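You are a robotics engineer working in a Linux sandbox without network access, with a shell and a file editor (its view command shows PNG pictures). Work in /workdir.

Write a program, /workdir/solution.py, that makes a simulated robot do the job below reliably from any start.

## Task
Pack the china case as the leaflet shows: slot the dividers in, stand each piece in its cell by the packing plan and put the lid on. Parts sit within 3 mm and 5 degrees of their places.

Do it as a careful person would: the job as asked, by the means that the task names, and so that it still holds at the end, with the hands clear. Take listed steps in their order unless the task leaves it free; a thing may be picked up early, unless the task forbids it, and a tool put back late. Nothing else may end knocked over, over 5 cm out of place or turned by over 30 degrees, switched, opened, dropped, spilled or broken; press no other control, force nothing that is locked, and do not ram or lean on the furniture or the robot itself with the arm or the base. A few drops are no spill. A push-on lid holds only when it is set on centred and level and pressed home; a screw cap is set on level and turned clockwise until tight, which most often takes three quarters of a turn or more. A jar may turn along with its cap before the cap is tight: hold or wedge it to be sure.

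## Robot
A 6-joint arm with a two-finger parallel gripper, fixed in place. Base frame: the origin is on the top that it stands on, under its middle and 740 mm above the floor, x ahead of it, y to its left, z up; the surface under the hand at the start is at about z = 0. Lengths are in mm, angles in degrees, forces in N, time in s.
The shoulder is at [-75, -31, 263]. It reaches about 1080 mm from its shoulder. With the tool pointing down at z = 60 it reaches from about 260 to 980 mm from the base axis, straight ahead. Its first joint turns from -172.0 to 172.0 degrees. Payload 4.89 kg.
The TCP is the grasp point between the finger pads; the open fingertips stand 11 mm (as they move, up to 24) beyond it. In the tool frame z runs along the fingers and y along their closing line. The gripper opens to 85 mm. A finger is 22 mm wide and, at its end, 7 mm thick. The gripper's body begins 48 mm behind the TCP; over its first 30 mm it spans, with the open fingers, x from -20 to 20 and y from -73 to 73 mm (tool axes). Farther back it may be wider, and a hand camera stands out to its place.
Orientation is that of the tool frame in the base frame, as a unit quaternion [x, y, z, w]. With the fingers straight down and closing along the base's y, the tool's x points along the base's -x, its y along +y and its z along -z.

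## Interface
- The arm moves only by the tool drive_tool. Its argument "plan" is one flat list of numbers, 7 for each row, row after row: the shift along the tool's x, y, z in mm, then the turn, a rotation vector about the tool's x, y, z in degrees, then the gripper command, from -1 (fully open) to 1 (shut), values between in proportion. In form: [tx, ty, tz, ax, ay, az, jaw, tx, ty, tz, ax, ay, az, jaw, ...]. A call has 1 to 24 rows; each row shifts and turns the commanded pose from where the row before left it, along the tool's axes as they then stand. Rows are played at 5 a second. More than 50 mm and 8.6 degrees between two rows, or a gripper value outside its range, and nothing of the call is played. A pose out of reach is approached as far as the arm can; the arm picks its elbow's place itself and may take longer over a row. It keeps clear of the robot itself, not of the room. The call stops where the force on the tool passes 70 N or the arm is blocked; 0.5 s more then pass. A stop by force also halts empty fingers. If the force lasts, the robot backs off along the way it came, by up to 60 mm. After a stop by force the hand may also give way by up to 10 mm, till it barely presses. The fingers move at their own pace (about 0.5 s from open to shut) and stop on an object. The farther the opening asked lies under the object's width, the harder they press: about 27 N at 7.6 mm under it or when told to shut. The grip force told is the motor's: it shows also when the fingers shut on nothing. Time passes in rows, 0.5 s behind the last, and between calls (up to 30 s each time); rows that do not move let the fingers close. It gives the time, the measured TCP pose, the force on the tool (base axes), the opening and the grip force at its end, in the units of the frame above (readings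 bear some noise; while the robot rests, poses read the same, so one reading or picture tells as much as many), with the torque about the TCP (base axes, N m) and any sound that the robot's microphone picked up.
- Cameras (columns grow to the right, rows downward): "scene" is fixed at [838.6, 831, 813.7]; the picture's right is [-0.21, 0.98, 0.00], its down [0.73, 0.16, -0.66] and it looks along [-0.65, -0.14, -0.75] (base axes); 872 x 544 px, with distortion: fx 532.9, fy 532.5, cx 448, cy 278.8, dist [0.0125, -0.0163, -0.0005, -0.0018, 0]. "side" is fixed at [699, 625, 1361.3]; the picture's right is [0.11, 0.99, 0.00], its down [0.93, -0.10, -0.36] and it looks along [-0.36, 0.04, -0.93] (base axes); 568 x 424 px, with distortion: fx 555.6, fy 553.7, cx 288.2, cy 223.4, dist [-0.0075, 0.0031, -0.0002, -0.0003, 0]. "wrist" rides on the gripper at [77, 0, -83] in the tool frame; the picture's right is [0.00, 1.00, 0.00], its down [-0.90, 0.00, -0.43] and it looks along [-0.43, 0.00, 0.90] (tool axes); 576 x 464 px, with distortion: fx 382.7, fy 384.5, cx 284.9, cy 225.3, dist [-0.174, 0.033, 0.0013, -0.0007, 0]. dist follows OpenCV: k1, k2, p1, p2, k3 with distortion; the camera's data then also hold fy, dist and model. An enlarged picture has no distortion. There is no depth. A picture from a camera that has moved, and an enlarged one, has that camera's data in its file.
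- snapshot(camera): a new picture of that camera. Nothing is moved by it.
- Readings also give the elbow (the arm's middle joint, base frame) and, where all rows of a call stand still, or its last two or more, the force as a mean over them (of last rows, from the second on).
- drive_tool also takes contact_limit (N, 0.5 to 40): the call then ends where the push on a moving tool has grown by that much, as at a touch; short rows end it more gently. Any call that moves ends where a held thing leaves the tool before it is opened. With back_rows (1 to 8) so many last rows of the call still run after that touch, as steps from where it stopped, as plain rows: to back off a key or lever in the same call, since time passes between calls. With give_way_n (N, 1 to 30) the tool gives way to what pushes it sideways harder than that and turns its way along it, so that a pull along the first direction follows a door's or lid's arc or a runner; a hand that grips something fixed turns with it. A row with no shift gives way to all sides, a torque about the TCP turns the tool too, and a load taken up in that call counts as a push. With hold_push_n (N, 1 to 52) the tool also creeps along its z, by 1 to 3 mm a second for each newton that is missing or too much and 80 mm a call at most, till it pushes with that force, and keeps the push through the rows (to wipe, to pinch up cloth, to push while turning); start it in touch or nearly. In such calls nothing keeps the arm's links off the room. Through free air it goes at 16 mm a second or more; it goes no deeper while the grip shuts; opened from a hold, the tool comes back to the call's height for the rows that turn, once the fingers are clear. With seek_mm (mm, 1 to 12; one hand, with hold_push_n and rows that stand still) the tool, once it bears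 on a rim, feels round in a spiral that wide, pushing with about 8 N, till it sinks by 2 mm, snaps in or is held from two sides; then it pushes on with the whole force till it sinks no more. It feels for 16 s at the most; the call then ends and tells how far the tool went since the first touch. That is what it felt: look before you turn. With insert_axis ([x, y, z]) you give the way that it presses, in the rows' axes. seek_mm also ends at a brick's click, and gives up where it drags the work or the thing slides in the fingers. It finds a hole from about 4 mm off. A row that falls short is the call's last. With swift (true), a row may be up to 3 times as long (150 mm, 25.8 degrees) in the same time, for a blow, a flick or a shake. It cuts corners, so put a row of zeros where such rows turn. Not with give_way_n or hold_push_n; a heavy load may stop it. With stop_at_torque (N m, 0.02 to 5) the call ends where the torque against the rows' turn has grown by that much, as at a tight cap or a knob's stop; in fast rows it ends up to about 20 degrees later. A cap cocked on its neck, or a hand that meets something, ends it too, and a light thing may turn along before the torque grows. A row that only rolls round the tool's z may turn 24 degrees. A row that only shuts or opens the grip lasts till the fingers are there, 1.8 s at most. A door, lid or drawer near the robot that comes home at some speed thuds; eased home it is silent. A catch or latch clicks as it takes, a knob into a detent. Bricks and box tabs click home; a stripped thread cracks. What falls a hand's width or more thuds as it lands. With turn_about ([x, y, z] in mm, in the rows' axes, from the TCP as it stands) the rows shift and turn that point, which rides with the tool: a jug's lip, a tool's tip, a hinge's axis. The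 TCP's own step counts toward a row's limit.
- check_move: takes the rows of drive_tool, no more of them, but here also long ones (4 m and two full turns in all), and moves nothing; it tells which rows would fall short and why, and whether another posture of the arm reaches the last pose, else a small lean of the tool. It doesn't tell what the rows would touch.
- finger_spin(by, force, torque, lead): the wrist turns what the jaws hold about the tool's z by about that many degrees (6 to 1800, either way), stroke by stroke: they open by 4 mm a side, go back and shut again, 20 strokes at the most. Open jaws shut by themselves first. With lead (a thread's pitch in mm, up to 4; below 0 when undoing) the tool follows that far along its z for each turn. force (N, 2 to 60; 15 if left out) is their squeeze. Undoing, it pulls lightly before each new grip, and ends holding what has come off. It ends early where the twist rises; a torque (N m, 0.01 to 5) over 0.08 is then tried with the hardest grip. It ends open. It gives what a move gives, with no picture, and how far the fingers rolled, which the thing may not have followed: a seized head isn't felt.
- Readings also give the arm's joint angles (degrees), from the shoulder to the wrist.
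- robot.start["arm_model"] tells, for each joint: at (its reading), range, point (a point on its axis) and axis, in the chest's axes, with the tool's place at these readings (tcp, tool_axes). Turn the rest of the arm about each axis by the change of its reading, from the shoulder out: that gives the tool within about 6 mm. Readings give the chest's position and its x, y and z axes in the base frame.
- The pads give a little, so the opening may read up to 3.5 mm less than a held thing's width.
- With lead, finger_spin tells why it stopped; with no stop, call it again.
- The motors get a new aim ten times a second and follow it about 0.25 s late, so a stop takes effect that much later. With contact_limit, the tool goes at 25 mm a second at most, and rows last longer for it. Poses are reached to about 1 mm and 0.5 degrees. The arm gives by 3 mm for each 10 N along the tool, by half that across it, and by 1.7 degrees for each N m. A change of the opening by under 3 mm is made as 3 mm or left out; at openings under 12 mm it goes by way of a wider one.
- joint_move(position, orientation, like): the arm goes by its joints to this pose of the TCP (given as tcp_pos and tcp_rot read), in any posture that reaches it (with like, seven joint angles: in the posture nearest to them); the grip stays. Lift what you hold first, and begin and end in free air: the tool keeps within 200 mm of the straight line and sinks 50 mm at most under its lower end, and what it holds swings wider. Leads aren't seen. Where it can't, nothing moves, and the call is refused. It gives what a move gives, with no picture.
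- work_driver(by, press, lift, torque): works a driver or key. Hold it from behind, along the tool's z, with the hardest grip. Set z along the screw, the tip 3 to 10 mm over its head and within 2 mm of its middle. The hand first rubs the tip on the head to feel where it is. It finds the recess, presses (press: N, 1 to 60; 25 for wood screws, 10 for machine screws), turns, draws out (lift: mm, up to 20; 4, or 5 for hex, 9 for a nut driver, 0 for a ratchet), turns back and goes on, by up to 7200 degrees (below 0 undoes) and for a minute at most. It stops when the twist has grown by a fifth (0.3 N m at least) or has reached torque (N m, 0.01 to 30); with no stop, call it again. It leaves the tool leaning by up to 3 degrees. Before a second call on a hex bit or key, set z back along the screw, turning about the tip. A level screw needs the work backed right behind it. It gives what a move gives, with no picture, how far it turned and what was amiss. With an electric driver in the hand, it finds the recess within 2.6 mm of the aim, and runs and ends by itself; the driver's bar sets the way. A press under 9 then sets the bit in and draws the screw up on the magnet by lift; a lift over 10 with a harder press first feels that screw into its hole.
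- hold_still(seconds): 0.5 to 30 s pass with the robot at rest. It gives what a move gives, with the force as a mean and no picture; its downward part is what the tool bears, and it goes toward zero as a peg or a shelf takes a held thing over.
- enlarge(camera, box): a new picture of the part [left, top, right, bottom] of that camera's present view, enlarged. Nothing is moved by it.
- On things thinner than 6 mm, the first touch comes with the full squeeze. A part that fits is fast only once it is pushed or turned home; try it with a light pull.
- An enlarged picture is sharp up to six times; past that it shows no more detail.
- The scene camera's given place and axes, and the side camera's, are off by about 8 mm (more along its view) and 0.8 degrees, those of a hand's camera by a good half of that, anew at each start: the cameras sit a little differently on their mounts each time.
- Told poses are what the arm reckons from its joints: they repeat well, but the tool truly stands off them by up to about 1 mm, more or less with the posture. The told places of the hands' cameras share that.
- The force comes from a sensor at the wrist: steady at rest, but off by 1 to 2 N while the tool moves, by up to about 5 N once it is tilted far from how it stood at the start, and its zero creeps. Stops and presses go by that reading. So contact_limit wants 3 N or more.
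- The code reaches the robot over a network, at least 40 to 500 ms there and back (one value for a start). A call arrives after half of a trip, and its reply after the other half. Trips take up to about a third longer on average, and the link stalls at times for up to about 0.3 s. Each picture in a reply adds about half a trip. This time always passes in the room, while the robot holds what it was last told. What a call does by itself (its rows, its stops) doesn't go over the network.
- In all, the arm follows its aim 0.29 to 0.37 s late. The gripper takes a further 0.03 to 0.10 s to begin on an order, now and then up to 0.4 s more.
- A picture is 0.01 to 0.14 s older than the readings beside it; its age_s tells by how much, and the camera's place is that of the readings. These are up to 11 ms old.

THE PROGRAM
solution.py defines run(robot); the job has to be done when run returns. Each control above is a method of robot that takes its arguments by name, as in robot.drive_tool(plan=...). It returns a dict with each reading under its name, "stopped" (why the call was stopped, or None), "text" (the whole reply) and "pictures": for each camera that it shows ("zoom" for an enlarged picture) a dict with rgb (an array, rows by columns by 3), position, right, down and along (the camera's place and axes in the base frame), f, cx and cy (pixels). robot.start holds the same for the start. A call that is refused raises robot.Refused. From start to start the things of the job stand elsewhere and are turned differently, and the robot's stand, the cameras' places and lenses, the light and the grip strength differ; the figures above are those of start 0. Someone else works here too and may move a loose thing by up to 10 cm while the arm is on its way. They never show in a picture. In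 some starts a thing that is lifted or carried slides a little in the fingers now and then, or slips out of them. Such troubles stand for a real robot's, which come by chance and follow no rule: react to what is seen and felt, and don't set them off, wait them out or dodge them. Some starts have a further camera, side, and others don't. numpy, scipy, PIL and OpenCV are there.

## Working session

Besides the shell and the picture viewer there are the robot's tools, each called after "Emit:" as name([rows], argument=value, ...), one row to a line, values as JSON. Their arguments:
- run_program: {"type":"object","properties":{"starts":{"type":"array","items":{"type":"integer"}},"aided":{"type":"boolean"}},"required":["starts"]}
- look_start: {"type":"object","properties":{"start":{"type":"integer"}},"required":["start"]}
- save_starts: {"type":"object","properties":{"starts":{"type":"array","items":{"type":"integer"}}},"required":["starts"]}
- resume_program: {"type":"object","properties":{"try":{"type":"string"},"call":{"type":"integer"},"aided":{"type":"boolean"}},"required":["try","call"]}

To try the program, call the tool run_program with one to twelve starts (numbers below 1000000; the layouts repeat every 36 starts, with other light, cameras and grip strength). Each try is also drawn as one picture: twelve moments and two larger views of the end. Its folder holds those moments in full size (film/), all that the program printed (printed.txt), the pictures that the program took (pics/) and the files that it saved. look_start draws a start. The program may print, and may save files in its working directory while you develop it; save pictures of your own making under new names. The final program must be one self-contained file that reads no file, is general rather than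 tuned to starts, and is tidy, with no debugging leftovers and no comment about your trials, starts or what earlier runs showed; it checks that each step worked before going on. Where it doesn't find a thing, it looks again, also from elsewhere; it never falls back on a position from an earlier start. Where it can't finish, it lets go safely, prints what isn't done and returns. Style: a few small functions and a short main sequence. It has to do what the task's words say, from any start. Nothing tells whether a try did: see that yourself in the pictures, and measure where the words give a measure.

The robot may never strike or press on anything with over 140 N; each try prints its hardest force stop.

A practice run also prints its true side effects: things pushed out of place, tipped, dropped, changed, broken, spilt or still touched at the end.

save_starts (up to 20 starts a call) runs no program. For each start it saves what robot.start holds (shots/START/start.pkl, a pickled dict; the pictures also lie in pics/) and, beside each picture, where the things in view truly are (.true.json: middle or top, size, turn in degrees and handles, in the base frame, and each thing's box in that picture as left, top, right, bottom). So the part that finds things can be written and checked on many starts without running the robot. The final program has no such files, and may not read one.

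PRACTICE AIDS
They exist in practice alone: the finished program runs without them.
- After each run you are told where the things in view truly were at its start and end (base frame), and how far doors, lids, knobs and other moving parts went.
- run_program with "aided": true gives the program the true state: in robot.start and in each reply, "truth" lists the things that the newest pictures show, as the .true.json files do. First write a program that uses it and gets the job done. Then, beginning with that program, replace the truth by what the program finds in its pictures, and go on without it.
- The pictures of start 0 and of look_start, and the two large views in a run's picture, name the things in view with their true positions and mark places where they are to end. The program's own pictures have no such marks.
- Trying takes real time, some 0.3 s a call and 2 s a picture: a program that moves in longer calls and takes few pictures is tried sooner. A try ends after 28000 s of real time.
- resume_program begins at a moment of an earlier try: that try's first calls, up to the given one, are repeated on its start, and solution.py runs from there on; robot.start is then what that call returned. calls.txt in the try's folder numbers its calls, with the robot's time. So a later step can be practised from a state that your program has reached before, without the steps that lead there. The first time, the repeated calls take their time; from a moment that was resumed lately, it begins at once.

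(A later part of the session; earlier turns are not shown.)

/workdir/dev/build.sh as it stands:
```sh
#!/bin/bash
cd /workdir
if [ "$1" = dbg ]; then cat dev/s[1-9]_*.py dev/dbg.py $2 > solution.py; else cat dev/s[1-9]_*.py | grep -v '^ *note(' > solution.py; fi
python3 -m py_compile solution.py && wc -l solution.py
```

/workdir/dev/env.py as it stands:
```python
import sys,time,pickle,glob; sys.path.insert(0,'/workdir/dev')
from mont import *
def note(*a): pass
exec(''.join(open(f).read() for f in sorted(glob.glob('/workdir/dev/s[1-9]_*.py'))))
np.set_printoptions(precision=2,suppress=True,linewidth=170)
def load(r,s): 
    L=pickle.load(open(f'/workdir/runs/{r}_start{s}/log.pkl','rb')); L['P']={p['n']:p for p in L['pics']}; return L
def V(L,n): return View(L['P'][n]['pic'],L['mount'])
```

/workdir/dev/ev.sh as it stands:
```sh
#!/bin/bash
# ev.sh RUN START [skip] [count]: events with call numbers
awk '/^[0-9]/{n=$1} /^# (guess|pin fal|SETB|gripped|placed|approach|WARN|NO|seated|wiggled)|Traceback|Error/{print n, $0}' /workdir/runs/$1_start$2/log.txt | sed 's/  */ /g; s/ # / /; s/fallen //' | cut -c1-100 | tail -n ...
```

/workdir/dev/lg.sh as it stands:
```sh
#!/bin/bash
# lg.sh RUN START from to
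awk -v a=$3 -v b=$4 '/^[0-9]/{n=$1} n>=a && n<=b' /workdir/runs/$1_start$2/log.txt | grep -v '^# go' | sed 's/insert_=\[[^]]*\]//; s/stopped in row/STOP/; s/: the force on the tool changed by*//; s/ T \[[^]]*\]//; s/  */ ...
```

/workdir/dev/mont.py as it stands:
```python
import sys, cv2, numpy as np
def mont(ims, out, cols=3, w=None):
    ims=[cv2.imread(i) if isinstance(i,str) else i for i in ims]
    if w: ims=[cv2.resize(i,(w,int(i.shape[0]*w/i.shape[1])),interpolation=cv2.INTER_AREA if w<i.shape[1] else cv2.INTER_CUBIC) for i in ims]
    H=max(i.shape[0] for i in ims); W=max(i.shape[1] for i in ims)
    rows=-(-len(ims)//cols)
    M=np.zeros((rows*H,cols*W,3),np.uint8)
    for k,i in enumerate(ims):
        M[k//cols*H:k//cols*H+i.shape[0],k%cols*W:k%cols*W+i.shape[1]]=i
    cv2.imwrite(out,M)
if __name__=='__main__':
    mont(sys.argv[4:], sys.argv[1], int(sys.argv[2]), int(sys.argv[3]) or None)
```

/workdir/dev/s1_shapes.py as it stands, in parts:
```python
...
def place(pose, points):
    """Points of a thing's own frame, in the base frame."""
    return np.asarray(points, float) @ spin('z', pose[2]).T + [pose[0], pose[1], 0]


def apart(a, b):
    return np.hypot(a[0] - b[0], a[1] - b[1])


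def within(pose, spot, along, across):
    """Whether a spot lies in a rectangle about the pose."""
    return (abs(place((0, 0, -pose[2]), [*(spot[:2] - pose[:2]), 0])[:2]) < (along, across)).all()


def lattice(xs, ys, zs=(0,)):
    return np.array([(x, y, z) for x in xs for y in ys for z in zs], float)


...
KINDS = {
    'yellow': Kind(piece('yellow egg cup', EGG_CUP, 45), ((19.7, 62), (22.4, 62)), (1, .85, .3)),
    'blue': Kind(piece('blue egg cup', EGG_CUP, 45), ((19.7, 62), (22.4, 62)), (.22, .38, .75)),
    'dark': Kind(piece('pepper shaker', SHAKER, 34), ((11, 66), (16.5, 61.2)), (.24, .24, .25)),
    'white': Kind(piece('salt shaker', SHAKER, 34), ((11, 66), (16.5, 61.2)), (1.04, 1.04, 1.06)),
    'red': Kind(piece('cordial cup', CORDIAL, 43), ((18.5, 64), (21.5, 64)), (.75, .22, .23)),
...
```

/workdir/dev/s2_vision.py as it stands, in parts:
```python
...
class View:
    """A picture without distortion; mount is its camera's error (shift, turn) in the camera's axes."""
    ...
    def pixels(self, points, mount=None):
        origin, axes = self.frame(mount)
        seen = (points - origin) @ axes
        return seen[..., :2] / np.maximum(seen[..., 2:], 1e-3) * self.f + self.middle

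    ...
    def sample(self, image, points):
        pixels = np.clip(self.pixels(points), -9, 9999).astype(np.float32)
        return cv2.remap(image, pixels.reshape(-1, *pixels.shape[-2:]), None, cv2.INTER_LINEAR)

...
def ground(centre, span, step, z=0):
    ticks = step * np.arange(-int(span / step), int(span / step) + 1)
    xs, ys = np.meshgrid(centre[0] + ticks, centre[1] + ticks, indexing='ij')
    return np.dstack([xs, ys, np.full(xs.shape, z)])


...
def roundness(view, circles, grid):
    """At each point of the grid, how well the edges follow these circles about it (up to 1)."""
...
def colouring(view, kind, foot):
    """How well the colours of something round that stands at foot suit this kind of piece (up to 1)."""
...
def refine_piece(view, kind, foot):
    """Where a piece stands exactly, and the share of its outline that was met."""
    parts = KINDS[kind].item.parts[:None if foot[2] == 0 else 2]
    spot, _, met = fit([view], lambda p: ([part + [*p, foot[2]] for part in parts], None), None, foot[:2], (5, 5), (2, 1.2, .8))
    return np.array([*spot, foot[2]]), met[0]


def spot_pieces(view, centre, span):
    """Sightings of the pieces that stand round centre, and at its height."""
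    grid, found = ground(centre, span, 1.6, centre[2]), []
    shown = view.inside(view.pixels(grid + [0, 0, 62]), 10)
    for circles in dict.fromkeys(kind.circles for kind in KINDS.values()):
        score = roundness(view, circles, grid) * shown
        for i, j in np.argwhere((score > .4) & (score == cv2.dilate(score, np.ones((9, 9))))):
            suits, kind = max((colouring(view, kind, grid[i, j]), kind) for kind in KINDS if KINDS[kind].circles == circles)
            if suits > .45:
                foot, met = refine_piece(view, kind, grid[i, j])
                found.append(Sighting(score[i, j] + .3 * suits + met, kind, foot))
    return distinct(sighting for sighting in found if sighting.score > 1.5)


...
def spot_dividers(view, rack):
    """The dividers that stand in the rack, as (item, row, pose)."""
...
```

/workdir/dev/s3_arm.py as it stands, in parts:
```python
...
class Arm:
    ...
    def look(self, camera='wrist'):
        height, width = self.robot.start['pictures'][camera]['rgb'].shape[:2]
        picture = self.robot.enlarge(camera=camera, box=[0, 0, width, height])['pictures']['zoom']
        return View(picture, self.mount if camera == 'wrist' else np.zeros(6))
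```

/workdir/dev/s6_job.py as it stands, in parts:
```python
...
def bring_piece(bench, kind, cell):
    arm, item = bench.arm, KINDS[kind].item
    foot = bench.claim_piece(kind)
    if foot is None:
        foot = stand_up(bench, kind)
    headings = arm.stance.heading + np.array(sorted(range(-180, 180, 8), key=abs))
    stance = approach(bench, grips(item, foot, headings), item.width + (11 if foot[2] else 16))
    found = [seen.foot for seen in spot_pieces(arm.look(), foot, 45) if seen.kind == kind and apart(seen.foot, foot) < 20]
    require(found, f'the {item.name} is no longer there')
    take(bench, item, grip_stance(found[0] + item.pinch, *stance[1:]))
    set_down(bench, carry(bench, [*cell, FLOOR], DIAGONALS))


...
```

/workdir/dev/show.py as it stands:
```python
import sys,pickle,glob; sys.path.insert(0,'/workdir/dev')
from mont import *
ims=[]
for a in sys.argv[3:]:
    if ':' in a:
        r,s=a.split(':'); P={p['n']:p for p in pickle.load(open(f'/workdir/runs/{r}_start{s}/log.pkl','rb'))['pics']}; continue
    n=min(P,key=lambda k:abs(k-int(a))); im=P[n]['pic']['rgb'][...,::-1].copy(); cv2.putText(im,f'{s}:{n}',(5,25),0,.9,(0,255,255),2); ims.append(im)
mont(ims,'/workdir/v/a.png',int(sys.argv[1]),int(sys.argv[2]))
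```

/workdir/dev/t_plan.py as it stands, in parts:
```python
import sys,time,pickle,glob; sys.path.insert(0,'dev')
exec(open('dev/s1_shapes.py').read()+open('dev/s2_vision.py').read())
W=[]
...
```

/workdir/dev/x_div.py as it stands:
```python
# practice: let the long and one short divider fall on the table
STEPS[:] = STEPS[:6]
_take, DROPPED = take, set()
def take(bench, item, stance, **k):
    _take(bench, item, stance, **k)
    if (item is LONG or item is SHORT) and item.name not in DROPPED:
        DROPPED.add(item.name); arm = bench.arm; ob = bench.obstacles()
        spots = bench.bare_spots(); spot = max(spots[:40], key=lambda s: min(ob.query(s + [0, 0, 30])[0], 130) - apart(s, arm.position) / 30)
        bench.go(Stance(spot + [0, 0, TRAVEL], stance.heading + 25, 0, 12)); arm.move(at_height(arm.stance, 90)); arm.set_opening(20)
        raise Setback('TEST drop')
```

View /workdir/v/a.png

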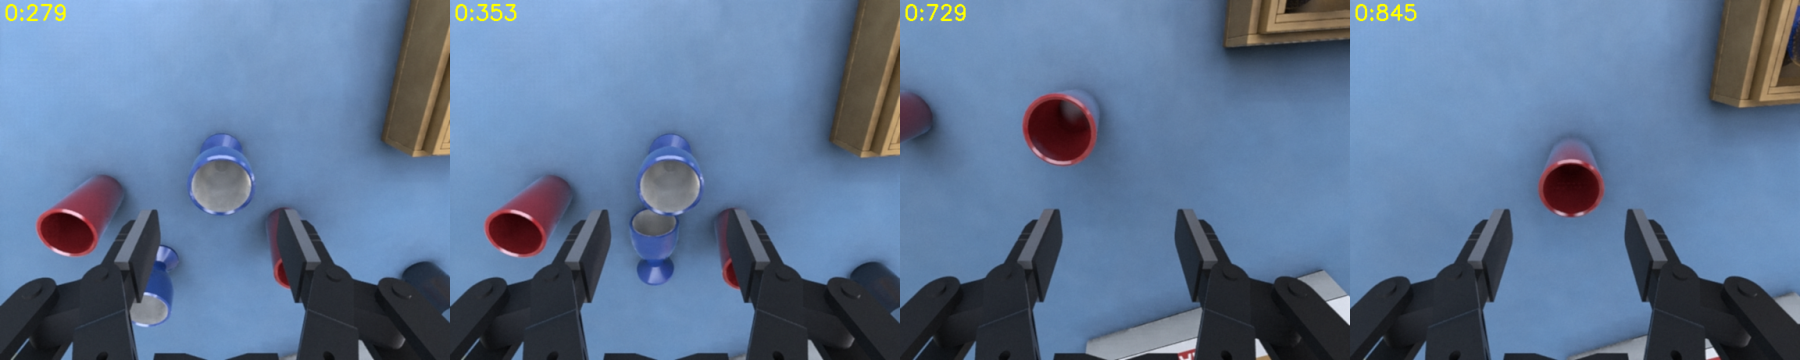

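```bash
cd /workdir; cat > dev/t_close.py <<'E'
exec(open('/workdir/dev/env.py').read())
import os
from multiprocessing import Pool
def one(d):
    r,s=d.split('/')[-1].split('_start'); out=[]
    if not os.path.exists(d+'/log.pkl'): return out
    L=load(r,s)
    for n,p in L['P'].items():
        T=[t for t in p['truth'] or [] if t['name'].split()[-1] in('cup','shaker') and t['tilt']<5]
        if p['camera']!='wrist' or not 47<p['opening']<66 or not T or p['pos'][2]>140: continue
        t=min(T,key=lambda t:apart(t['centre'],p['pos']))
        if apart(t['centre'],p['pos'])>15: continue
        v=V(L,n); foot=np.array([*t['centre'][:2],0.])
        ks=('yellow','blue') if 'egg' in t['name'] else ('red',) if 'cord' in t['name'] else ('white',) if 'salt' in t['name'] else ('dark',)
        grid=ground(foot,45,1.6); sc=roundness(v,KINDS[ks[0]].circles,grid); c=len(sc)//2; i,j=np.unravel_index(sc[c-3:c+4,c-3:c+4].argmax(),(7,7)); g=grid[c-3+i,c-3+j]
        suits,k=max((colouring(v,k,g),k) for k in ks); f,met=refine_piece(v,k,g)
        F=[x.kind for x in spot_pieces(v,foot,45) if apart(x.foot,foot)<20]
        out.append((r,s,n,k,sc[c-3+i,c-3+j],suits,met,apart(f,foot),F))
    return out
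R=sum(Pool(2).map(one,[d for k in('012','013','015','017','020','021') for d in glob.glob('/workdir/runs/%s_*'%k)]),[])
for k in KINDS:
    X=np.array([x[4:8] for x in R if x[3]==k]); print(k,len(X),'min',X.min(0),'p10',np.percentile(X,10,0),'max',X.max(0))
for x in R:
    if x[8]!=[x[3]]: print(x[:4],np.round(x[4:8],2),x[8])
E
python3 dev/t_close.py; grep -n "^# sits" runs/021_start0/log.txt | awk '$NF>.6' | cut -c1-60
```

```text
yellow 49 min [0.85 1.   0.63 0.14] p10 [0.86 1.   0.85 0.22] max [0.95 1.   1.   4.75]
blue 49 min [0.67 0.85 0.46 0.15] p10 [0.74 1.   0.79 0.33] max [0.9  1.   1.   5.27]
dark 21 min [0.58 0.6  0.67 0.12] p10 [0.66 1.   0.73 0.26] max [0.9  1.   0.89 2.23]
white 17 min [0.52 0.52 0.79 0.13] p10 [0.62 0.89 0.81 0.23] max [0.82 1.   0.97 1.35]
red 32 min [0.86 0.58 0.79 0.27] p10 [0.9  0.81 0.81 0.36] max [0.96 0.92 1.   2.15]
('021', '0', 353, 'blue') [0.67 0.85 0.46 2.75] []
126:# sits [ 0.2 -1.9] yellow 0.94 0.89
145:# sits [0.4 0.3] yellow 0.94 0.89
245:# sits [-0.7  0.2] yellow 0.9 0.96
341:# sits [ 0.  -0.5] blue 0.83 0.98
464:# sits [ 2.1 -0.3] blue 0.85 0.89
483:# sits [ 0.4 -0.2] blue 0.83 0.9
635:# sits [ 1.  -0.1] dark 0.64 0.8
726:# sits [-0.8  1.7] red 0.87 0.84
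745:# sits [ 0.1 -0.4] red 0.88 0.95
821:# sits [-0.1 -1.1] red 0.87 0.89
```

```bash
cd /workdir; cat >> dev/t_close.py <<'E'
ims=[]
for x in R:
    if x[7]>1.8 or x[6]<.65:
        print(x[:4],np.round(x[4:8],2)); L=load(*x[:2]); p=L['P'][x[2]]; v=V(L,x[2])
        t=min([t for t in p['truth'] if t['name'].split()[-1] in('cup','shaker')],key=lambda t:apart(t['centre'],p['pos'])); foot=np.array([*t['centre'][:2],0.])
        c=v.pixels(foot+[0,0,45]).astype(int); im=cv2.resize(p['pic']['rgb'][...,::-1],None,fx=3,fy=3)
        for part in KINDS[x[3]].item.parts:
            cv2.polylines(im,[cv2.convexHull((v.pixels(part+foot)*3+1).astype(np.int32))],True,(0,255,0),1)
        ims.append(im[max(c[1]*3-240,0):c[1]*3+240,c[0]*3-240:c[0]*3+240])
mont(ims[:8],'/workdir/v/a.png',4,400)
E
python3 dev/t_close.py | tail -n +7
```

```text
('013', '12', 231, 'blue') [0.83 0.86 0.51 5.27]
('013', '22', 182, 'yellow') [0.86 1.   0.63 4.75]
('013', '0', 166, 'yellow') [0.93 1.   0.85 1.81]
('015', '8', 232, 'blue') [0.79 1.   0.61 3.88]
('017', '0', 69, 'yellow') [0.91 1.   0.86 1.82]
('017', '0', 276, 'dark') [0.9  1.   0.86 2.19]
('021', '0', 75, 'yellow') [0.91 1.   0.88 2.14]
('021', '0', 249, 'yellow') [0.87 1.   0.93 2.37]
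('021', '0', 279, 'blue') [0.67 1.   0.82 1.9 ]
('021', '0', 298, 'blue') [0.87 1.   0.9  2.17]
('021', '0', 353, 'blue') [0.67 0.85 0.46 2.75]
('021', '0', 550, 'dark') [0.78 1.   0.7  2.23]
('021', '0', 699, 'dark') [0.85 1.   0.75 1.8 ]
('021', '0', 747, 'red') [0.94 0.84 0.94 1.97]
('021', '0', 845, 'red') [0.86 0.88 0.8  2.15]
```

View /workdir/v/a.png

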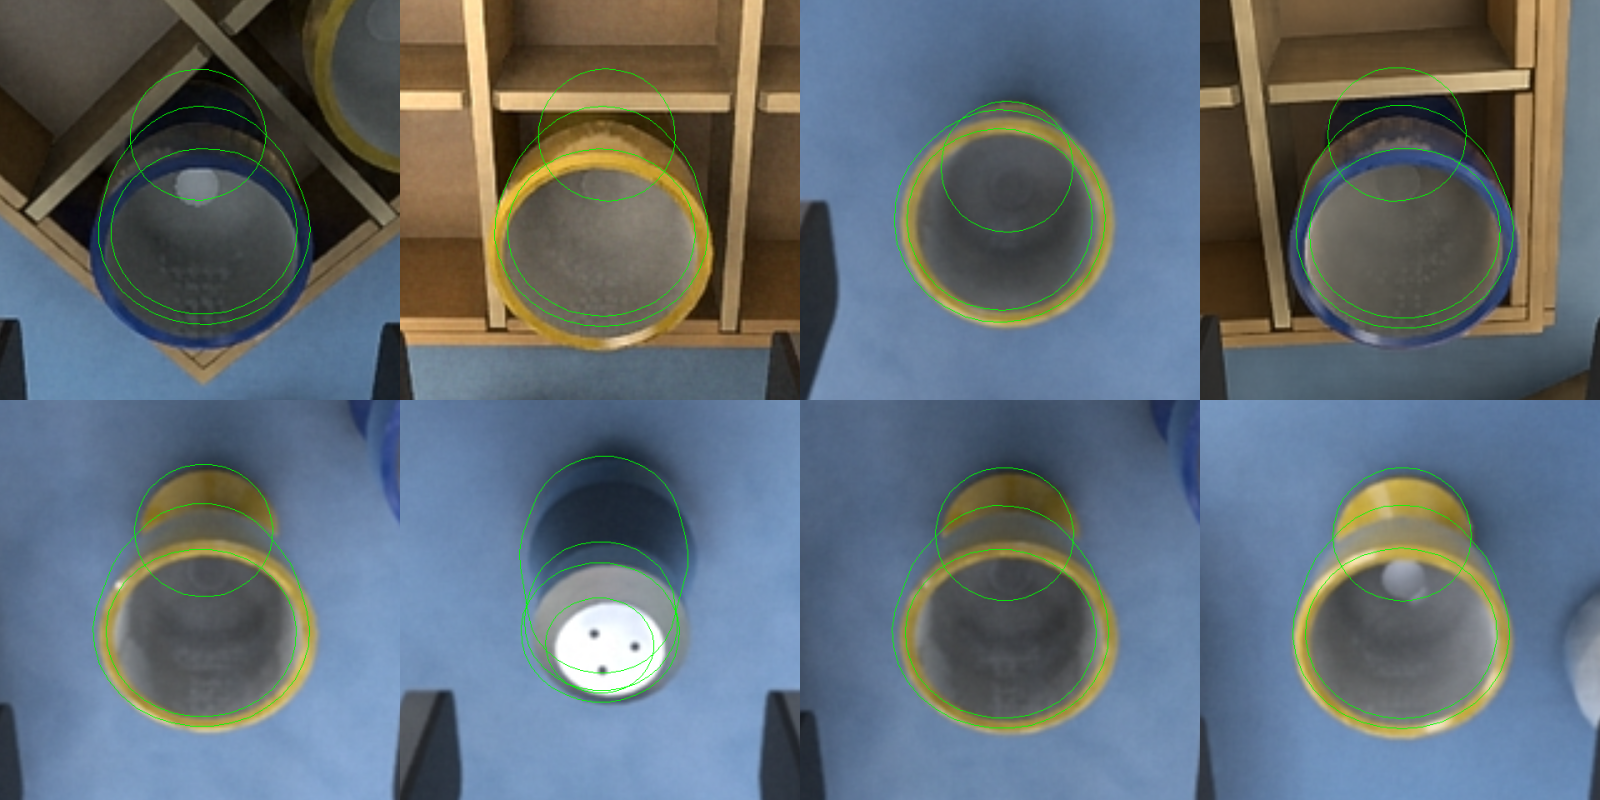

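```bash
cd /workdir; python3 - <<'E'
p='dev/s2_vision.py'; s=open(p).read()
s=s.replace("def spot_pieces(view, centre, span):","def spot_pieces(view, centre, span, least=1.5):").replace("if sighting.score > 1.5)","if sighting.score > least)")
open(p,'w').write(s)
p='dev/s6_job.py'; s=open(p).read()
s=s.replace("spot_pieces(arm.look(), foot, 45)","spot_pieces(arm.look(), foot, 45, 1.25)")
open(p,'w').write(s)
E
dev/build.sh dbg dev/x_div.py
```

```text
1338 solution.py
```

Emit:
run_program(starts=[22,11,0], aided=true)

```text
start 22: the program ran to its end; ended at 504 s after 404 calls; force stops 0; side effects: none; picture: runs/022_start22/film.png
truly, at the start (base frame, mm): china case middle [691.0, 165.0, 25.0], turned -46.0 degrees; long divider middle [929.0, 245.0, 26.0], turned -148.0 degrees; short divider middle [955.0, 343.0, 26.0], turned -148.0 degrees; short divider middle [830.0, 267.0, 26.0], turned -148.0 degrees; short divider middle [911.0, 275.0, 26.0], turned -148.0 degrees; egg cup middle [420.0, 38.0, 31.0], turned -50.0 degrees; egg cup middle [423.0, -299.0, 31.0], turned -105.0 degrees; egg cup middle [229.0, -64.0, 31.0], turned -80.0 degrees; egg cup middle [330.0, 68.0, 31.0], turned 75.0 degrees; cordial cup middle [499.0, -59.0, 32.0], turned -91.0 degrees; cordial cup middle [552.0, 112.0, 32.0], turned 47.0 degrees; salt shaker middle [272.0, -158.0, 33.0], turned -37.0 degrees; pepper shaker middle [589.0, 24.0, 33.0], turned -45.0 degrees; china case lid middle [768.0, 462.0, 33.0], turned -161.0 degrees
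truly, at the end (base frame, mm): china case middle [691.0, 165.0, 25.0], turned -46.0 degrees; long divider middle [691.0, 165.0, 29.0], turned 134.0 degrees; short divider middle [691.0, 165.0, 29.0], turned -137.0 degrees; short divider middle [730.0, 125.0, 29.0], turned -136.0 degrees; short divider middle [652.0, 205.0, 29.0], turned -136.0 degrees; egg cup middle [420.0, 38.0, 31.0], turned -50.0 degrees; egg cup middle [423.0, -299.0, 31.0], turned -105.0 degrees; egg cup middle [229.0, -64.0, 31.0], turned -80.0 degrees; egg cup middle [330.0, 68.0, 31.0], turned 75.0 degrees; cordial cup middle [499.0, -59.0, 32.0], turned -91.0 degrees; cordial cup middle [552.0, 112.0, 32.0], turned 47.0 degrees; salt shaker middle [272.0, -158.0, 33.0], turned -37.0 degrees; pepper shaker middle [589.0, 24.0, 33.0], turned -45.0 degrees; china case lid middle [768.0, 462.0, 33.0], turned -161.0 degrees; leaflet middle [987.0, 62.0, 133.0], turned -135.0 degrees; packing plan middle [647.0, -137.0, 113.0], turned -141.0 degrees

start 11: the program ran to its end; ended at 1509 s after 1463 calls; force stops 0; side effects: none; picture: runs/022_start11/film.png
truly, at the start (base frame, mm): china case middle [552.0, -96.0, 25.0], turned -134.0 degrees; long divider middle [443.0, 134.0, 26.0], turned -37.0 degrees; short divider middle [343.0, 122.0, 26.0], turned -37.0 degrees; short divider middle [459.0, 34.0, 26.0], turned -37.0 degrees; short divider middle [422.0, 106.0, 26.0], turned -37.0 degrees; egg cup middle [890.0, -260.0, 31.0], turned 50.0 degrees; egg cup middle [541.0, -427.0, 31.0], turned -126.0 degrees; egg cup middle [775.0, -478.0, 31.0], turned -10.0 degrees; egg cup middle [757.0, -115.0, 31.0], turned 130.0 degrees; cordial cup middle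 [695.0, -320.0, 32.0], turned 55.0 degrees; cordial cup middle [868.0, -394.0, 32.0], turned 97.0 degrees; salt shaker middle [605.0, -276.0, 33.0], turned -91.0 degrees; pepper shaker middle [789.0, -183.0, 33.0], turned 63.0 degrees; china case lid middle [280.0, -21.0, 33.0], turned -36.0 degrees; divider rack middle [422.0, 106.0, 9.0], turned -37.0 degrees; leaflet middle [643.0, 273.0, 133.0], turned -48.0 degrees
truly, at the end (base frame, mm): china case middle [554.0, -96.0, 25.0], turned -134.0 degrees; long divider middle [554.0, -96.0, 29.0], turned 46.0 degrees; short divider middle [386.0, 58.0, 15.0], turned 99.0 degrees; short divider middle [554.0, -96.0, 29.0], turned -44.0 degrees; short divider middle [593.0, -56.0, 29.0], turned -44.0 degrees; egg cup middle [890.0, -260.0, 31.0], turned 50.0 degrees; egg cup middle [541.0, -427.0, 31.0], turned -126.0 degrees; egg cup middle [775.0, -478.0, 31.0], turned -10.0 degrees; egg cup middle [757.0, -115.0, 31.0], turned 130.0 degrees; cordial cup middle [695.0, -320.0, 32.0], turned 55.0 degrees; cordial cup middle [868.0, -394.0, 32.0], turned 97.0 degrees; salt shaker middle [605.0, -276.0, 33.0], turned -91.0 degrees; pepper shaker middle [789.0, -183.0, 33.0], turned 63.0 degrees; china case lid middle [279.0, -21.0, 33.0], turned -36.0 degrees; divider rack middle [424.0, 110.0, 9.0], turned -36.0 degrees; leaflet middle [643.0, 273.0, 133.0], turned -48.0 degrees
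Stopped, as the fallen short divider is not to be seen. Not done: short divider.

start 0: the program ran to its end; ended at 527 s after 426 calls; force stops 0; side effects: none; picture: runs/022_start0/film.png
truly, at the start (base frame, mm): china case middle [216.0, 609.0, 25.0], turned 21.0 degrees; long divider middle [-112.0, 492.0, 26.0], turned 47.0 degrees; short divider middle [-110.0, 391.0, 26.0], turned 47.0 degrees; short divider middle [-11.0, 499.0, 26.0], turned 47.0 degrees; short divider middle [-86.0, 469.0, 26.0], turned 47.0 degrees; egg cup middle [431.0, 762.0, 31.0], turned -52.0 degrees; egg cup middle [463.0, 902.0, 31.0], turned -154.0 degrees; egg cup middle [390.0, 708.0, 31.0], turned 134.0 degrees; egg cup middle [311.0, 931.0, 31.0], turned -59.0 degrees; cordial cup middle [354.0, 818.0, 32.0], turned -110.0 degrees; cordial cup middle [529.0, 834.0, 32.0], turned -7.0 degrees; salt shaker middle [65.0, 776.0, 33.0], turned -26.0 degrees; pepper shaker middle [176.0, 841.0, 33.0], turned 147.0 degrees; china case lid middle [93.0, 326.0, 33.0], turned 53.0 degrees; divider rack middle [-86.0, 469.0, 9.0], turned 47.0 degrees; leaflet middle [-183.0, 749.0, 133.0], turned 45.0 degrees
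truly, at the end (base frame, mm): china case middle [217.0, 609.0, 25.0], turned 21.0 degrees; long divider middle [217.0, 610.0, 29.0], turned 21.0 degrees; short divider middle [270.0, 630.0, 29.0], turned 111.0 degrees; short divider middle [217.0, 610.0, 29.0], turned 111.0 degrees; short divider middle [165.0, 590.0, 29.0], turned 111.0 degrees; egg cup middle [431.0, 762.0, 31.0], turned -52.0 degrees; egg cup middle [463.0, 902.0, 31.0], turned -154.0 degrees; egg cup middle [390.0, 708.0, 31.0], turned 134.0 degrees; egg cup middle [311.0, 931.0, 31.0], turned -59.0 degrees; cordial cup middle [354.0, 818.0, 32.0], turned -110.0 degrees; cordial cup middle [529.0, 834.0, 32.0], turned -7.0 degrees; salt shaker middle [65.0, 776.0, 33.0], turned -26.0 degrees; pepper shaker middle [176.0, 841.0, 33.0], turned 147.0 degrees; china case lid middle [93.0, 326.0, 33.0], turned 53.0 degrees
```

```bash
cd /workdir; dev/ev.sh 022 11 1 60 | grep -v "NO row" | cut -c1-90; for s in 22 0; do echo; dev/ev.sh 022 $s 1 200 | grep "SETB\|seated\|wigg" | cut -c1-60 | tr '\n' ';'; done
```

```text
67 approach [414. 155. 48.] [323. 0. 0.]
75 gripped long divider
81 SETBACK TEST drop
106 guess long divider 0.65 [ 440. -326. 170.]
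110 pin long divider [1.93 1.93 1.73] [ 445.6 -335.2 167.5]
110 approach [ 446. -335. 22.] [167. 0. 0.]
119 gripped long divider
124 placed 0.7
135 gripped long divider
142 seated 2.9
149 approach [415. 155. 48.] [323. 0. 0.]
157 gripped long divider
171 wiggled 1 1.4
171 seated 1.4
194 approach [359. 110. 48.] [323. 0. 0.]
202 gripped short divider
208 SETBACK TEST drop
226 approach [437. 94. 48.] [323. 0. 0.]
234 gripped short divider
247 seated 0.7
274 guess short divider 0.71 [ 398. -296. 345.]
278 pin short divider [1.95 1.95 1.75] [ 404.2 -297.8 344.8]
278 approach [ 404. -298. 22.] [345. 0. 0.]
287 gripped short divider
292 placed 0.9
303 gripped short divider
322 guess short divider 0.46 [734. 112. 215.]
326 pin short divider [-0.62 0.87 0.71] [749.9 95.1 208.3]
327 guess short divider 0.35 [386. 70. 100.]
341 guess short divider 0.48 [980. 10. 330.]
345 pin short divider [ 0.09 -0.85 -0.78] [969.9 2. 329.6]
348 guess short divider 0.4 [1106. -218. 180.]
352 pin short divider [-0.6 0.53 0.46] [1080.3 -219.2 140.3]
356 pin short divider [-0.36 0.52 0.32] [1099.4 -230.4 146.7]
359 guess short divider 0.44 [692. 106. 135.]
363 pin short divider [0.89 0.89 0.69] [693.9 106.4 132.3]
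366 guess short divider 0.4 [704. 100. 135.]
369 guess short divider 0.34 [ 44. 406. 325.]
372 guess short divider 0.39 [380. 58. 110.]
375 guess short divider 0.43 [692. 112. 135.]
379 pin short divider [0.78 0.78 0.58] [692.1 108. 132.3]
382 guess short divider 0.27 [398. 4. 290.]
385 guess short divider 0.34 [1016. -710. 45.]
388 guess short divider 0.25 [1046. -680. 225.]
388 SETBACK the short divider is not to be seen
411 guess short divider 0.47 [734. 112. 215.]
415 pin short divider [-0.62 0.88 0.74] [749.3 95.4 209. ]
416 guess short divider 0.35 [380. 70. 105.]
430 guess short divider 0.49 [980. 10. 330.]
434 pin short divider [ 0.08 -0.71 0.36] [905.3 -69.2 500.2]
438 pin short divider [0.42 0.65 0.51] [1033.2 -183.8 500.1]
441 guess short divider 0.4 [1106. -218. 175.]
444 guess short divider 0.25 [1040. -680. 225.]
447 guess short divider 0.35 [1028. -692. 45.]
450 guess short divider 0.26 [398. 4. 290.]
453 guess short divider 0.43 [692. 106. 135.]
457 pin short divider [0.84 0.84 0.64] [692.8 107.6 132.4]
460 guess short divider 0.4 [704. 100. 135.]

86 SETBACK TEST drop;148 seated 2.3;176 seated -0.3;211 SETBACK TEST drop;250 seated 0.1;294 wiggled 1 -0.3;294 seated -0.3;360 seated -0.7;388 seated 0.2;
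88 SETBACK TEST drop;161 wiggled 1 6.1;163 wiggled 1.6 5.3;163 seated 5.3;192 wiggled 1 -0.0;192 seated -0.0;227 SETBACK TEST drop;267 wiggled 1 0.2;267 seated 0.2;308 seated 1.2;382 seated 2.2;411 wiggled 1 1.1;411 seated 1.1;
```

```bash
cd /workdir; dev/lg.sh 022 11 287 322 170 | grep -v "^# NO"; grep -n "" runs/022_start11/calls.txt | sed -n '1,3p' | cut -c1-200; python3 dev/show.py 3 600 022:11 320 327 372
```

```text
287 t367 r1 [ 404.1 -298.1 22.6] h-15.3 F [-0.4, -0.2, 0.7] o 42.0 | short divider [ -0.1 0.1 -20.6] yaw 0 tilt 90
# gripped short divider
288 t370 r8 [ 404.2 -298.3 169.8] h-15.3 F [-0.5, 0.0, -0.3] o 42.0 | short divider [ -1.2 -0. -20.8] yaw 0 tilt 90
290 t372 r6 [ 343.1 -119.7 170.2] h-35.4 F [-1.2, -0.6, 0.4] o 42.0 | short divider [ -1.3 -0.1 -20.2] yaw 0 tilt 89
291 t377 r20 contact=4 [ 344.7 -120.9 71.3] h-35.4 F [-0.3, 0.8, 0.0] o 42.0 | short divider [ -1.1 0.3 -21.3] yaw 0 tilt 90
292 t379 r10 contact=3 [ 344.6 -120.7 64.9] h-35.9 F [-0.2, 0.7, -0.3] o 42.0 STOP 6 | short divider [ -0.9 0.2 -20.9] yaw -0 tilt 90
# placed 0.9
293 t380 r1 [ 344.6 -120.7 64.8] h-35.9 F [-0.2, 0.8, -0.2] o 52.1 
294 t382 r6 [ 344.3 -120.2 170. ] h-35.9 F [-0.8, -0.1, -1.0] o 52.1 
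296 t383 r1 [ 344.5 -120.4 169.8] h-35.9 F [-0.8, -0.1, -0.9] o 52.1 
298 t389 r24 [ 393.3 -106.8 170.2] h95.2 F [0.3, -1.5, -1.2] o 52.1 
299 t391 r9 [ 411.4 -102.4 169.9] h144.6 F [1.1, 0.0, -0.8] o 52.1 
300 t393 r3 [ 412.1 -101.5 87. ] h144.3 F [1.0, 0.2, 0.1] o 52.1 
301 t394 r1 [ 411.7 -102.3 87.3] h144.4 F [1.0, 0.6, -0.5] o 52.1 
302 t396 r10 contact=4 [ 387.7 -135.1 66.1] h144.4 F [1.6, 0.4, -0.8] o 52.1 
303 t398 r1 [ 387.6 -135. 66. ] h144.4 F [1.6, 0.4, -0.7] o 3.9 | short divider [ 44.4 23.2 -12. ] yaw -4 tilt 63
# gripped short divider
304 t400 r6 [ 388.1 -134. 170.9] h144.4 F [1.4, 0.0, -0.9] o 3.9 | short divider [ 44.8 23.5 -11.9] yaw -4 tilt 63
306 t406 r24 [371.5 37.6 169.2] h12.9 F [-0.9, 0.2, -0.5] o 3.9 | short divider [ 44.8 9.6 -29.2] yaw -1 tilt 17
307 t408 r9 [365.5 102.8 169.2] h-36.7 F [-0.4, -0.5, -0.6] o 3.9 | short divider [ 43.9 0.5 -30.2] yaw -0 tilt 1
308 t412 r17 contact=4 [365.2 102.8 97.9] h-37.2 F [-0.6, -0.3, -0.4] o 3.9 STOP 16 | short divider [ 44.7 0.3 -28.9] yaw 0 tilt 3
309 t414 r1 [365.2 102.8 97.9] h-37.2 F [-0.6, -0.1, -0.3] o 14.0 
310 t415 r4 [365.2 102.9 170.1] h-37.2 F [-1.0, 0.5, -0.1] o 14.0 
311 t417 r1 [365.2 102.9 169.9] h-37.2 F [-1.1, 0.3, 0.0] o 85.1 
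314 t421 r13 [421.9 104.2 220.9] h-127.0 F [-1.2, 1.0, -0.6] o 85.1 
315 pic wrist 
# pin rack [2.04 2.04 2.04] [422.1 104.6 323. ]
316 t422 r1 [421.8 104.3 220.7] h-126.9 F [-1.4, 0.8, -0.3] o 85.1 
319 t425 r6 [279.3 -21.9 219.7] h-125.9 F [-0.6, -0.1, -0.1] o 85.1 
320 pic wrist 
# pin lid [1.99 1.99 1.99] [279.5 -22. 144.4]
321 t426 r1 [279.3 -21.9 219.9] h-125.9 F [-0.5, -0.1, -0.7] o 85.1 
322 pic scene 
# guess fallen short divider 0.46 [734. 112. 215.]
1:1 1.1 s drive_tool
2:2 1.3 s enlarge
3:3 1.7 s enlarge
```

View /workdir/v/a.png

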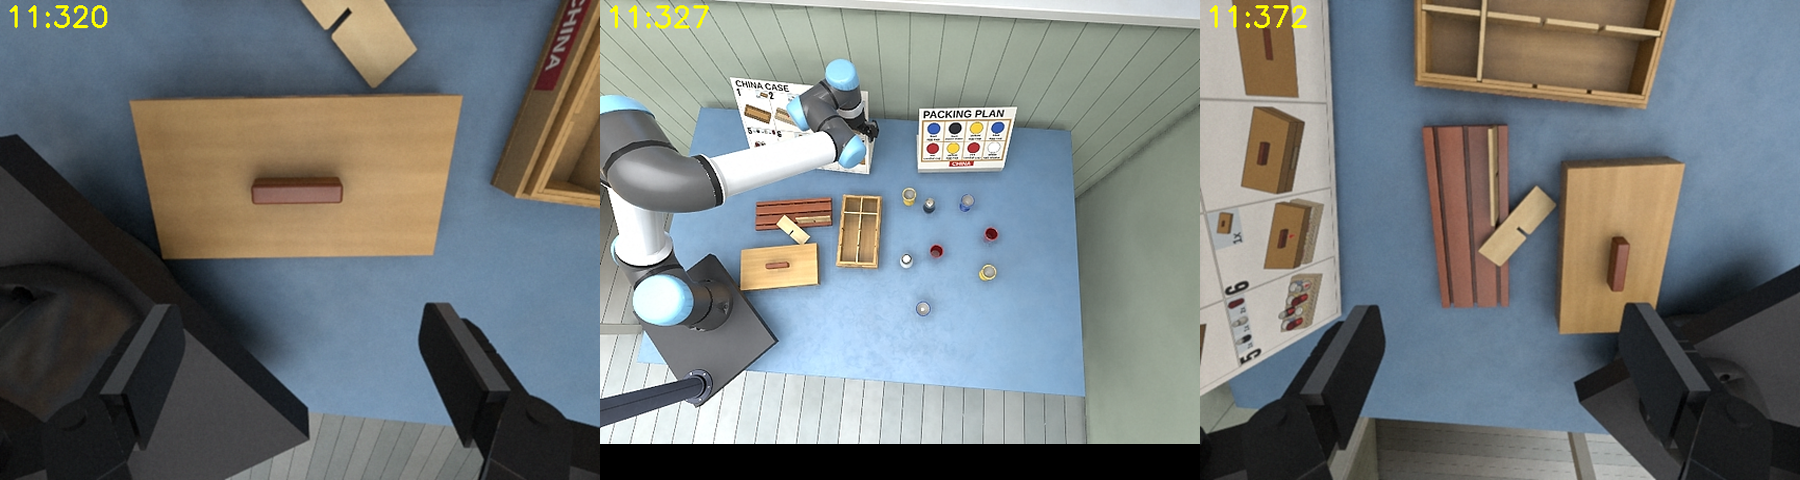

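```bash
cd /workdir; cat dev/t_div.py | head -30; cat > /tmp/t.py <<'E'
exec(open('/workdir/dev/env.py').read())
L=load('022',11); ims=[]
import re
T=open('/workdir/runs/022_start11/log.txt').read()
for n,pose in re.findall(r'(\d+) pic wrist.*\n# pin rack \[.*?\] \[(.*?)\]',T)[2:6]:
    n=int(n); rack=np.array(pose.split(),float); v=V(L,n); print(n,rack,[(i.name,r,p) for i,r,p in spot_dividers(v,rack)])
    ims.append(L['P'][n]['pic']['rgb'][...,::-1].copy())
    a=np.arange(-170,171.); ys=np.arange(-60,61.)
    ims.append(cv2.resize(v.sample(v.rgb,place(rack,lattice(a,ys,(47,))))[0].reshape(len(a),len(ys),3).transpose(1,0,2)[...,::-1].astype(np.uint8),None,fx=2,fy=2))
mont(ims,'/workdir/v/a.png',4,480)
E
python3 /tmp/t.py
```

```text
exec(open('/workdir/dev/env.py').read())
import re
out=[]
for d in sorted(glob.glob('/workdir/runs/01[35]_*')):
    r,s=d.split('/')[-1].split('_start'); T=open(d+'/log.txt').read().split('\n'); L=None; row=[]
    for i,l in enumerate(T):
        if not re.match(r'# slid (long|short)',l): continue
        n=int(next(x for x in T[i::-1] if ' pic ' in x).split()[0]); item=LONG if 'long' in l else SHORT
        L=L or load(r,s)
        p=L['P'][n]; v=V(L,n); A=p['axes']; h=np.degrees(np.arctan2(-A[0,1],A[1,1])); tilt=round(np.degrees(np.arcsin(A[:,2]@spin('z',h)[:,0]))/10)*10
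        level=A@attitude(Stance(None,0,tilt)).T; pinch=p['pos']+PAD*A[:,2]
        val,met=in_fingers(v,item,pinch,level)
        tr=np.mean([[float(x) for x in m[1].split()] for l in T[i-4:i+7] for m in [re.search(item.name+r' \[(.*?)\] yaw',l)] if m and '|' in l],0)
        nom=np.array([12*np.sin(np.radians(tilt))-item.pinch[0],0,-10-12*np.cos(np.radians(tilt))])
        row.append('%d:%.1f/%.1f(y%.1f t%d)'%(n,val[0],(tr-nom)[0],val[1],tilt)); out.append(val[0]-(tr-nom)[0])
    if row: print(r,s,L['mount'][:3].round(1),*row[:4])
print(np.mean(out),np.std(out))
149 [423.3 106.1 323.1] [('long divider', 35, array([445.11, 133.49, 323.1 ])), ('short divider', 0, array([423.3, 106.1, 323.1]))]Traceback (most recent call last):
  File "/tmp/t.py", line 9, in <module>
    ims.append(cv2.resize(v.sample(v.rgb,place(rack,lattice(a,ys,(47,))))[0].reshape(len(a),len(ys),3).transpose(1,0,2)[...,::-1].astype(np.uint8),None,fx=2,fy=2))
                          ~~~~~~~~^^^^^^^^^^^^^^^^^^^^^^^^^^^^^^^^^^^^^^^
  File "<string>", line 232, in sample
cv2.error: OpenCV(4.12.0) /io/opencv/modules/imgproc/src/imgwarp.cpp:1713: error: (-215:Assertion failed) dst.cols < SHRT_MAX && dst.rows < SHRT_MAX && src.cols < SHRT_MAX && src.rows < SHRT_MAX in function 'remap'
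```

View /workdir/v/a.png

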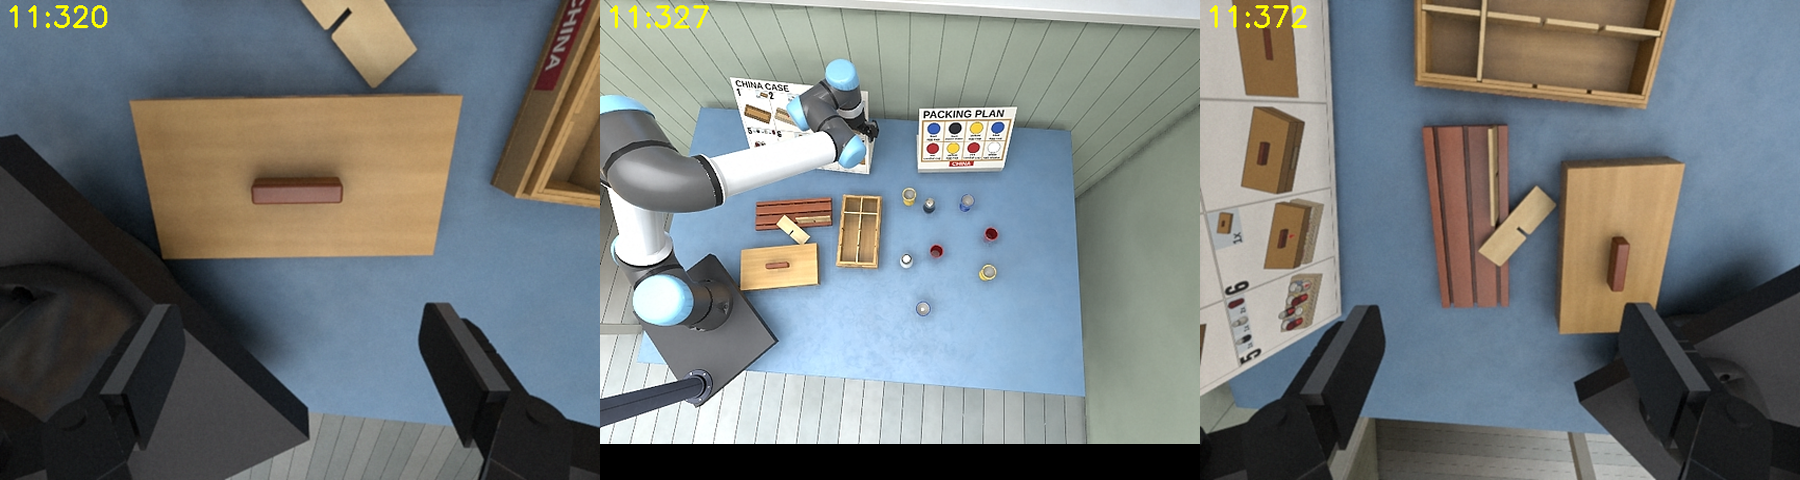

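```bash
cd /workdir; cat > dev/t_rack.py <<'E'
exec(open('/workdir/dev/env.py').read())
import re,os
if not os.path.exists('/tmp/rack.pkl'):
    C=[]
    for d in sorted(glob.glob('/workdir/runs/0[12][0-9]_*')):
        if not os.path.exists(d+'/log.pkl') or d.split('/')[-1]<'012': continue
        T=open(d+'/log.txt').read(); F=re.findall(r'(\d+) pic wrist.*\n# pin rack .*\[(.*?)\]\n',T)
        if not F: continue
        L=load(*d.split('/')[-1].split('_start'))
        for n,pose in F[:6]:
            p=L['P'][int(n)]; rack=np.array(pose.split(),float)
            if p['truth']: C.append((d.split('/')[-1],n,p['pic'],L['mount'],rack,[t for t in p['truth'] if t['name'].endswith('divider') and t['tilt']<15 and within(rack,np.array(t['centre']),130,50)]))
    pickle.dump(C,open('/tmp/rack.pkl','wb'))
C=pickle.load(open('/tmp/rack.pkl','rb')); ims=[]; errs=[]; bad=0
for d,n,pic,mount,rack,T in C:
    v=View(pic,mount); F=spot_dividers(v,rack)
    miss=[t for t in T if not any(i.name==t['name'] and apart(p,t['centre'])<8 for i,_,p in F)]; extra=[p for i,_,p in F if not any(i.name==t['name'] and apart(p,t['centre'])<8 for t in T)]
    errs+=[min(apart(p,t['centre']) for t in T) for _,_,p in F if T]
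    if miss or extra:
        bad+=1
        if bad<14: print(d,n,[place((0,0,-rack[2]),np.subtract(t['centre'],[*rack[:2],0]))[:2].round() for t in miss],extra)
        if not ims or d!=lastd:
            a=np.arange(-170,171.); ys=np.arange(-60,61.); lastd=d
            ims+=[np.vstack([cv2.resize(pic['rgb'][:330,:,::-1],(682,390)),cv2.resize(v.sample(v.rgb,place(rack,lattice(a,ys,(47,))).reshape(len(a),-1,3)).transpose(1,0,2)[...,::-1].astype(np.uint8),None,fx=2,fy=2)])]
print(len(C),bad,np.percentile(errs,[50,95,100]))
if ims: mont(ims[:6],'/workdir/v/a.png',3,600)
E
python3 dev/t_rack.py
```

```text
012_start16 35 [array([-73., -35.]), array([ 73., -35.])] []
012_start16 65 [array([-74., -36.]), array([ 72., -36.])] []
013_start3 63 [array([74., 36.]), array([-72.,  37.])] []
015_start11 34 [array([-72.,  34.])] []
015_start11 71 [array([73., 35.]), array([-72.,  35.])] []
015_start7 36 [array([73., 34.]), array([-74.,  35.])] []
016_start1 39 [array([73., 36.]), array([-74.,  35.])] []
022_start11 67 [array([ 72., -33.])] []
022_start11 99 [array([ 72., -34.])] []
022_start11 149 [array([-74., -35.]), array([ 72., -36.])] []
022_start11 226 [array([ 72., -34.])] []
022_start11 267 [array([ 72., -34.])] []
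128 12 [1.09 3.16 7.43]
```

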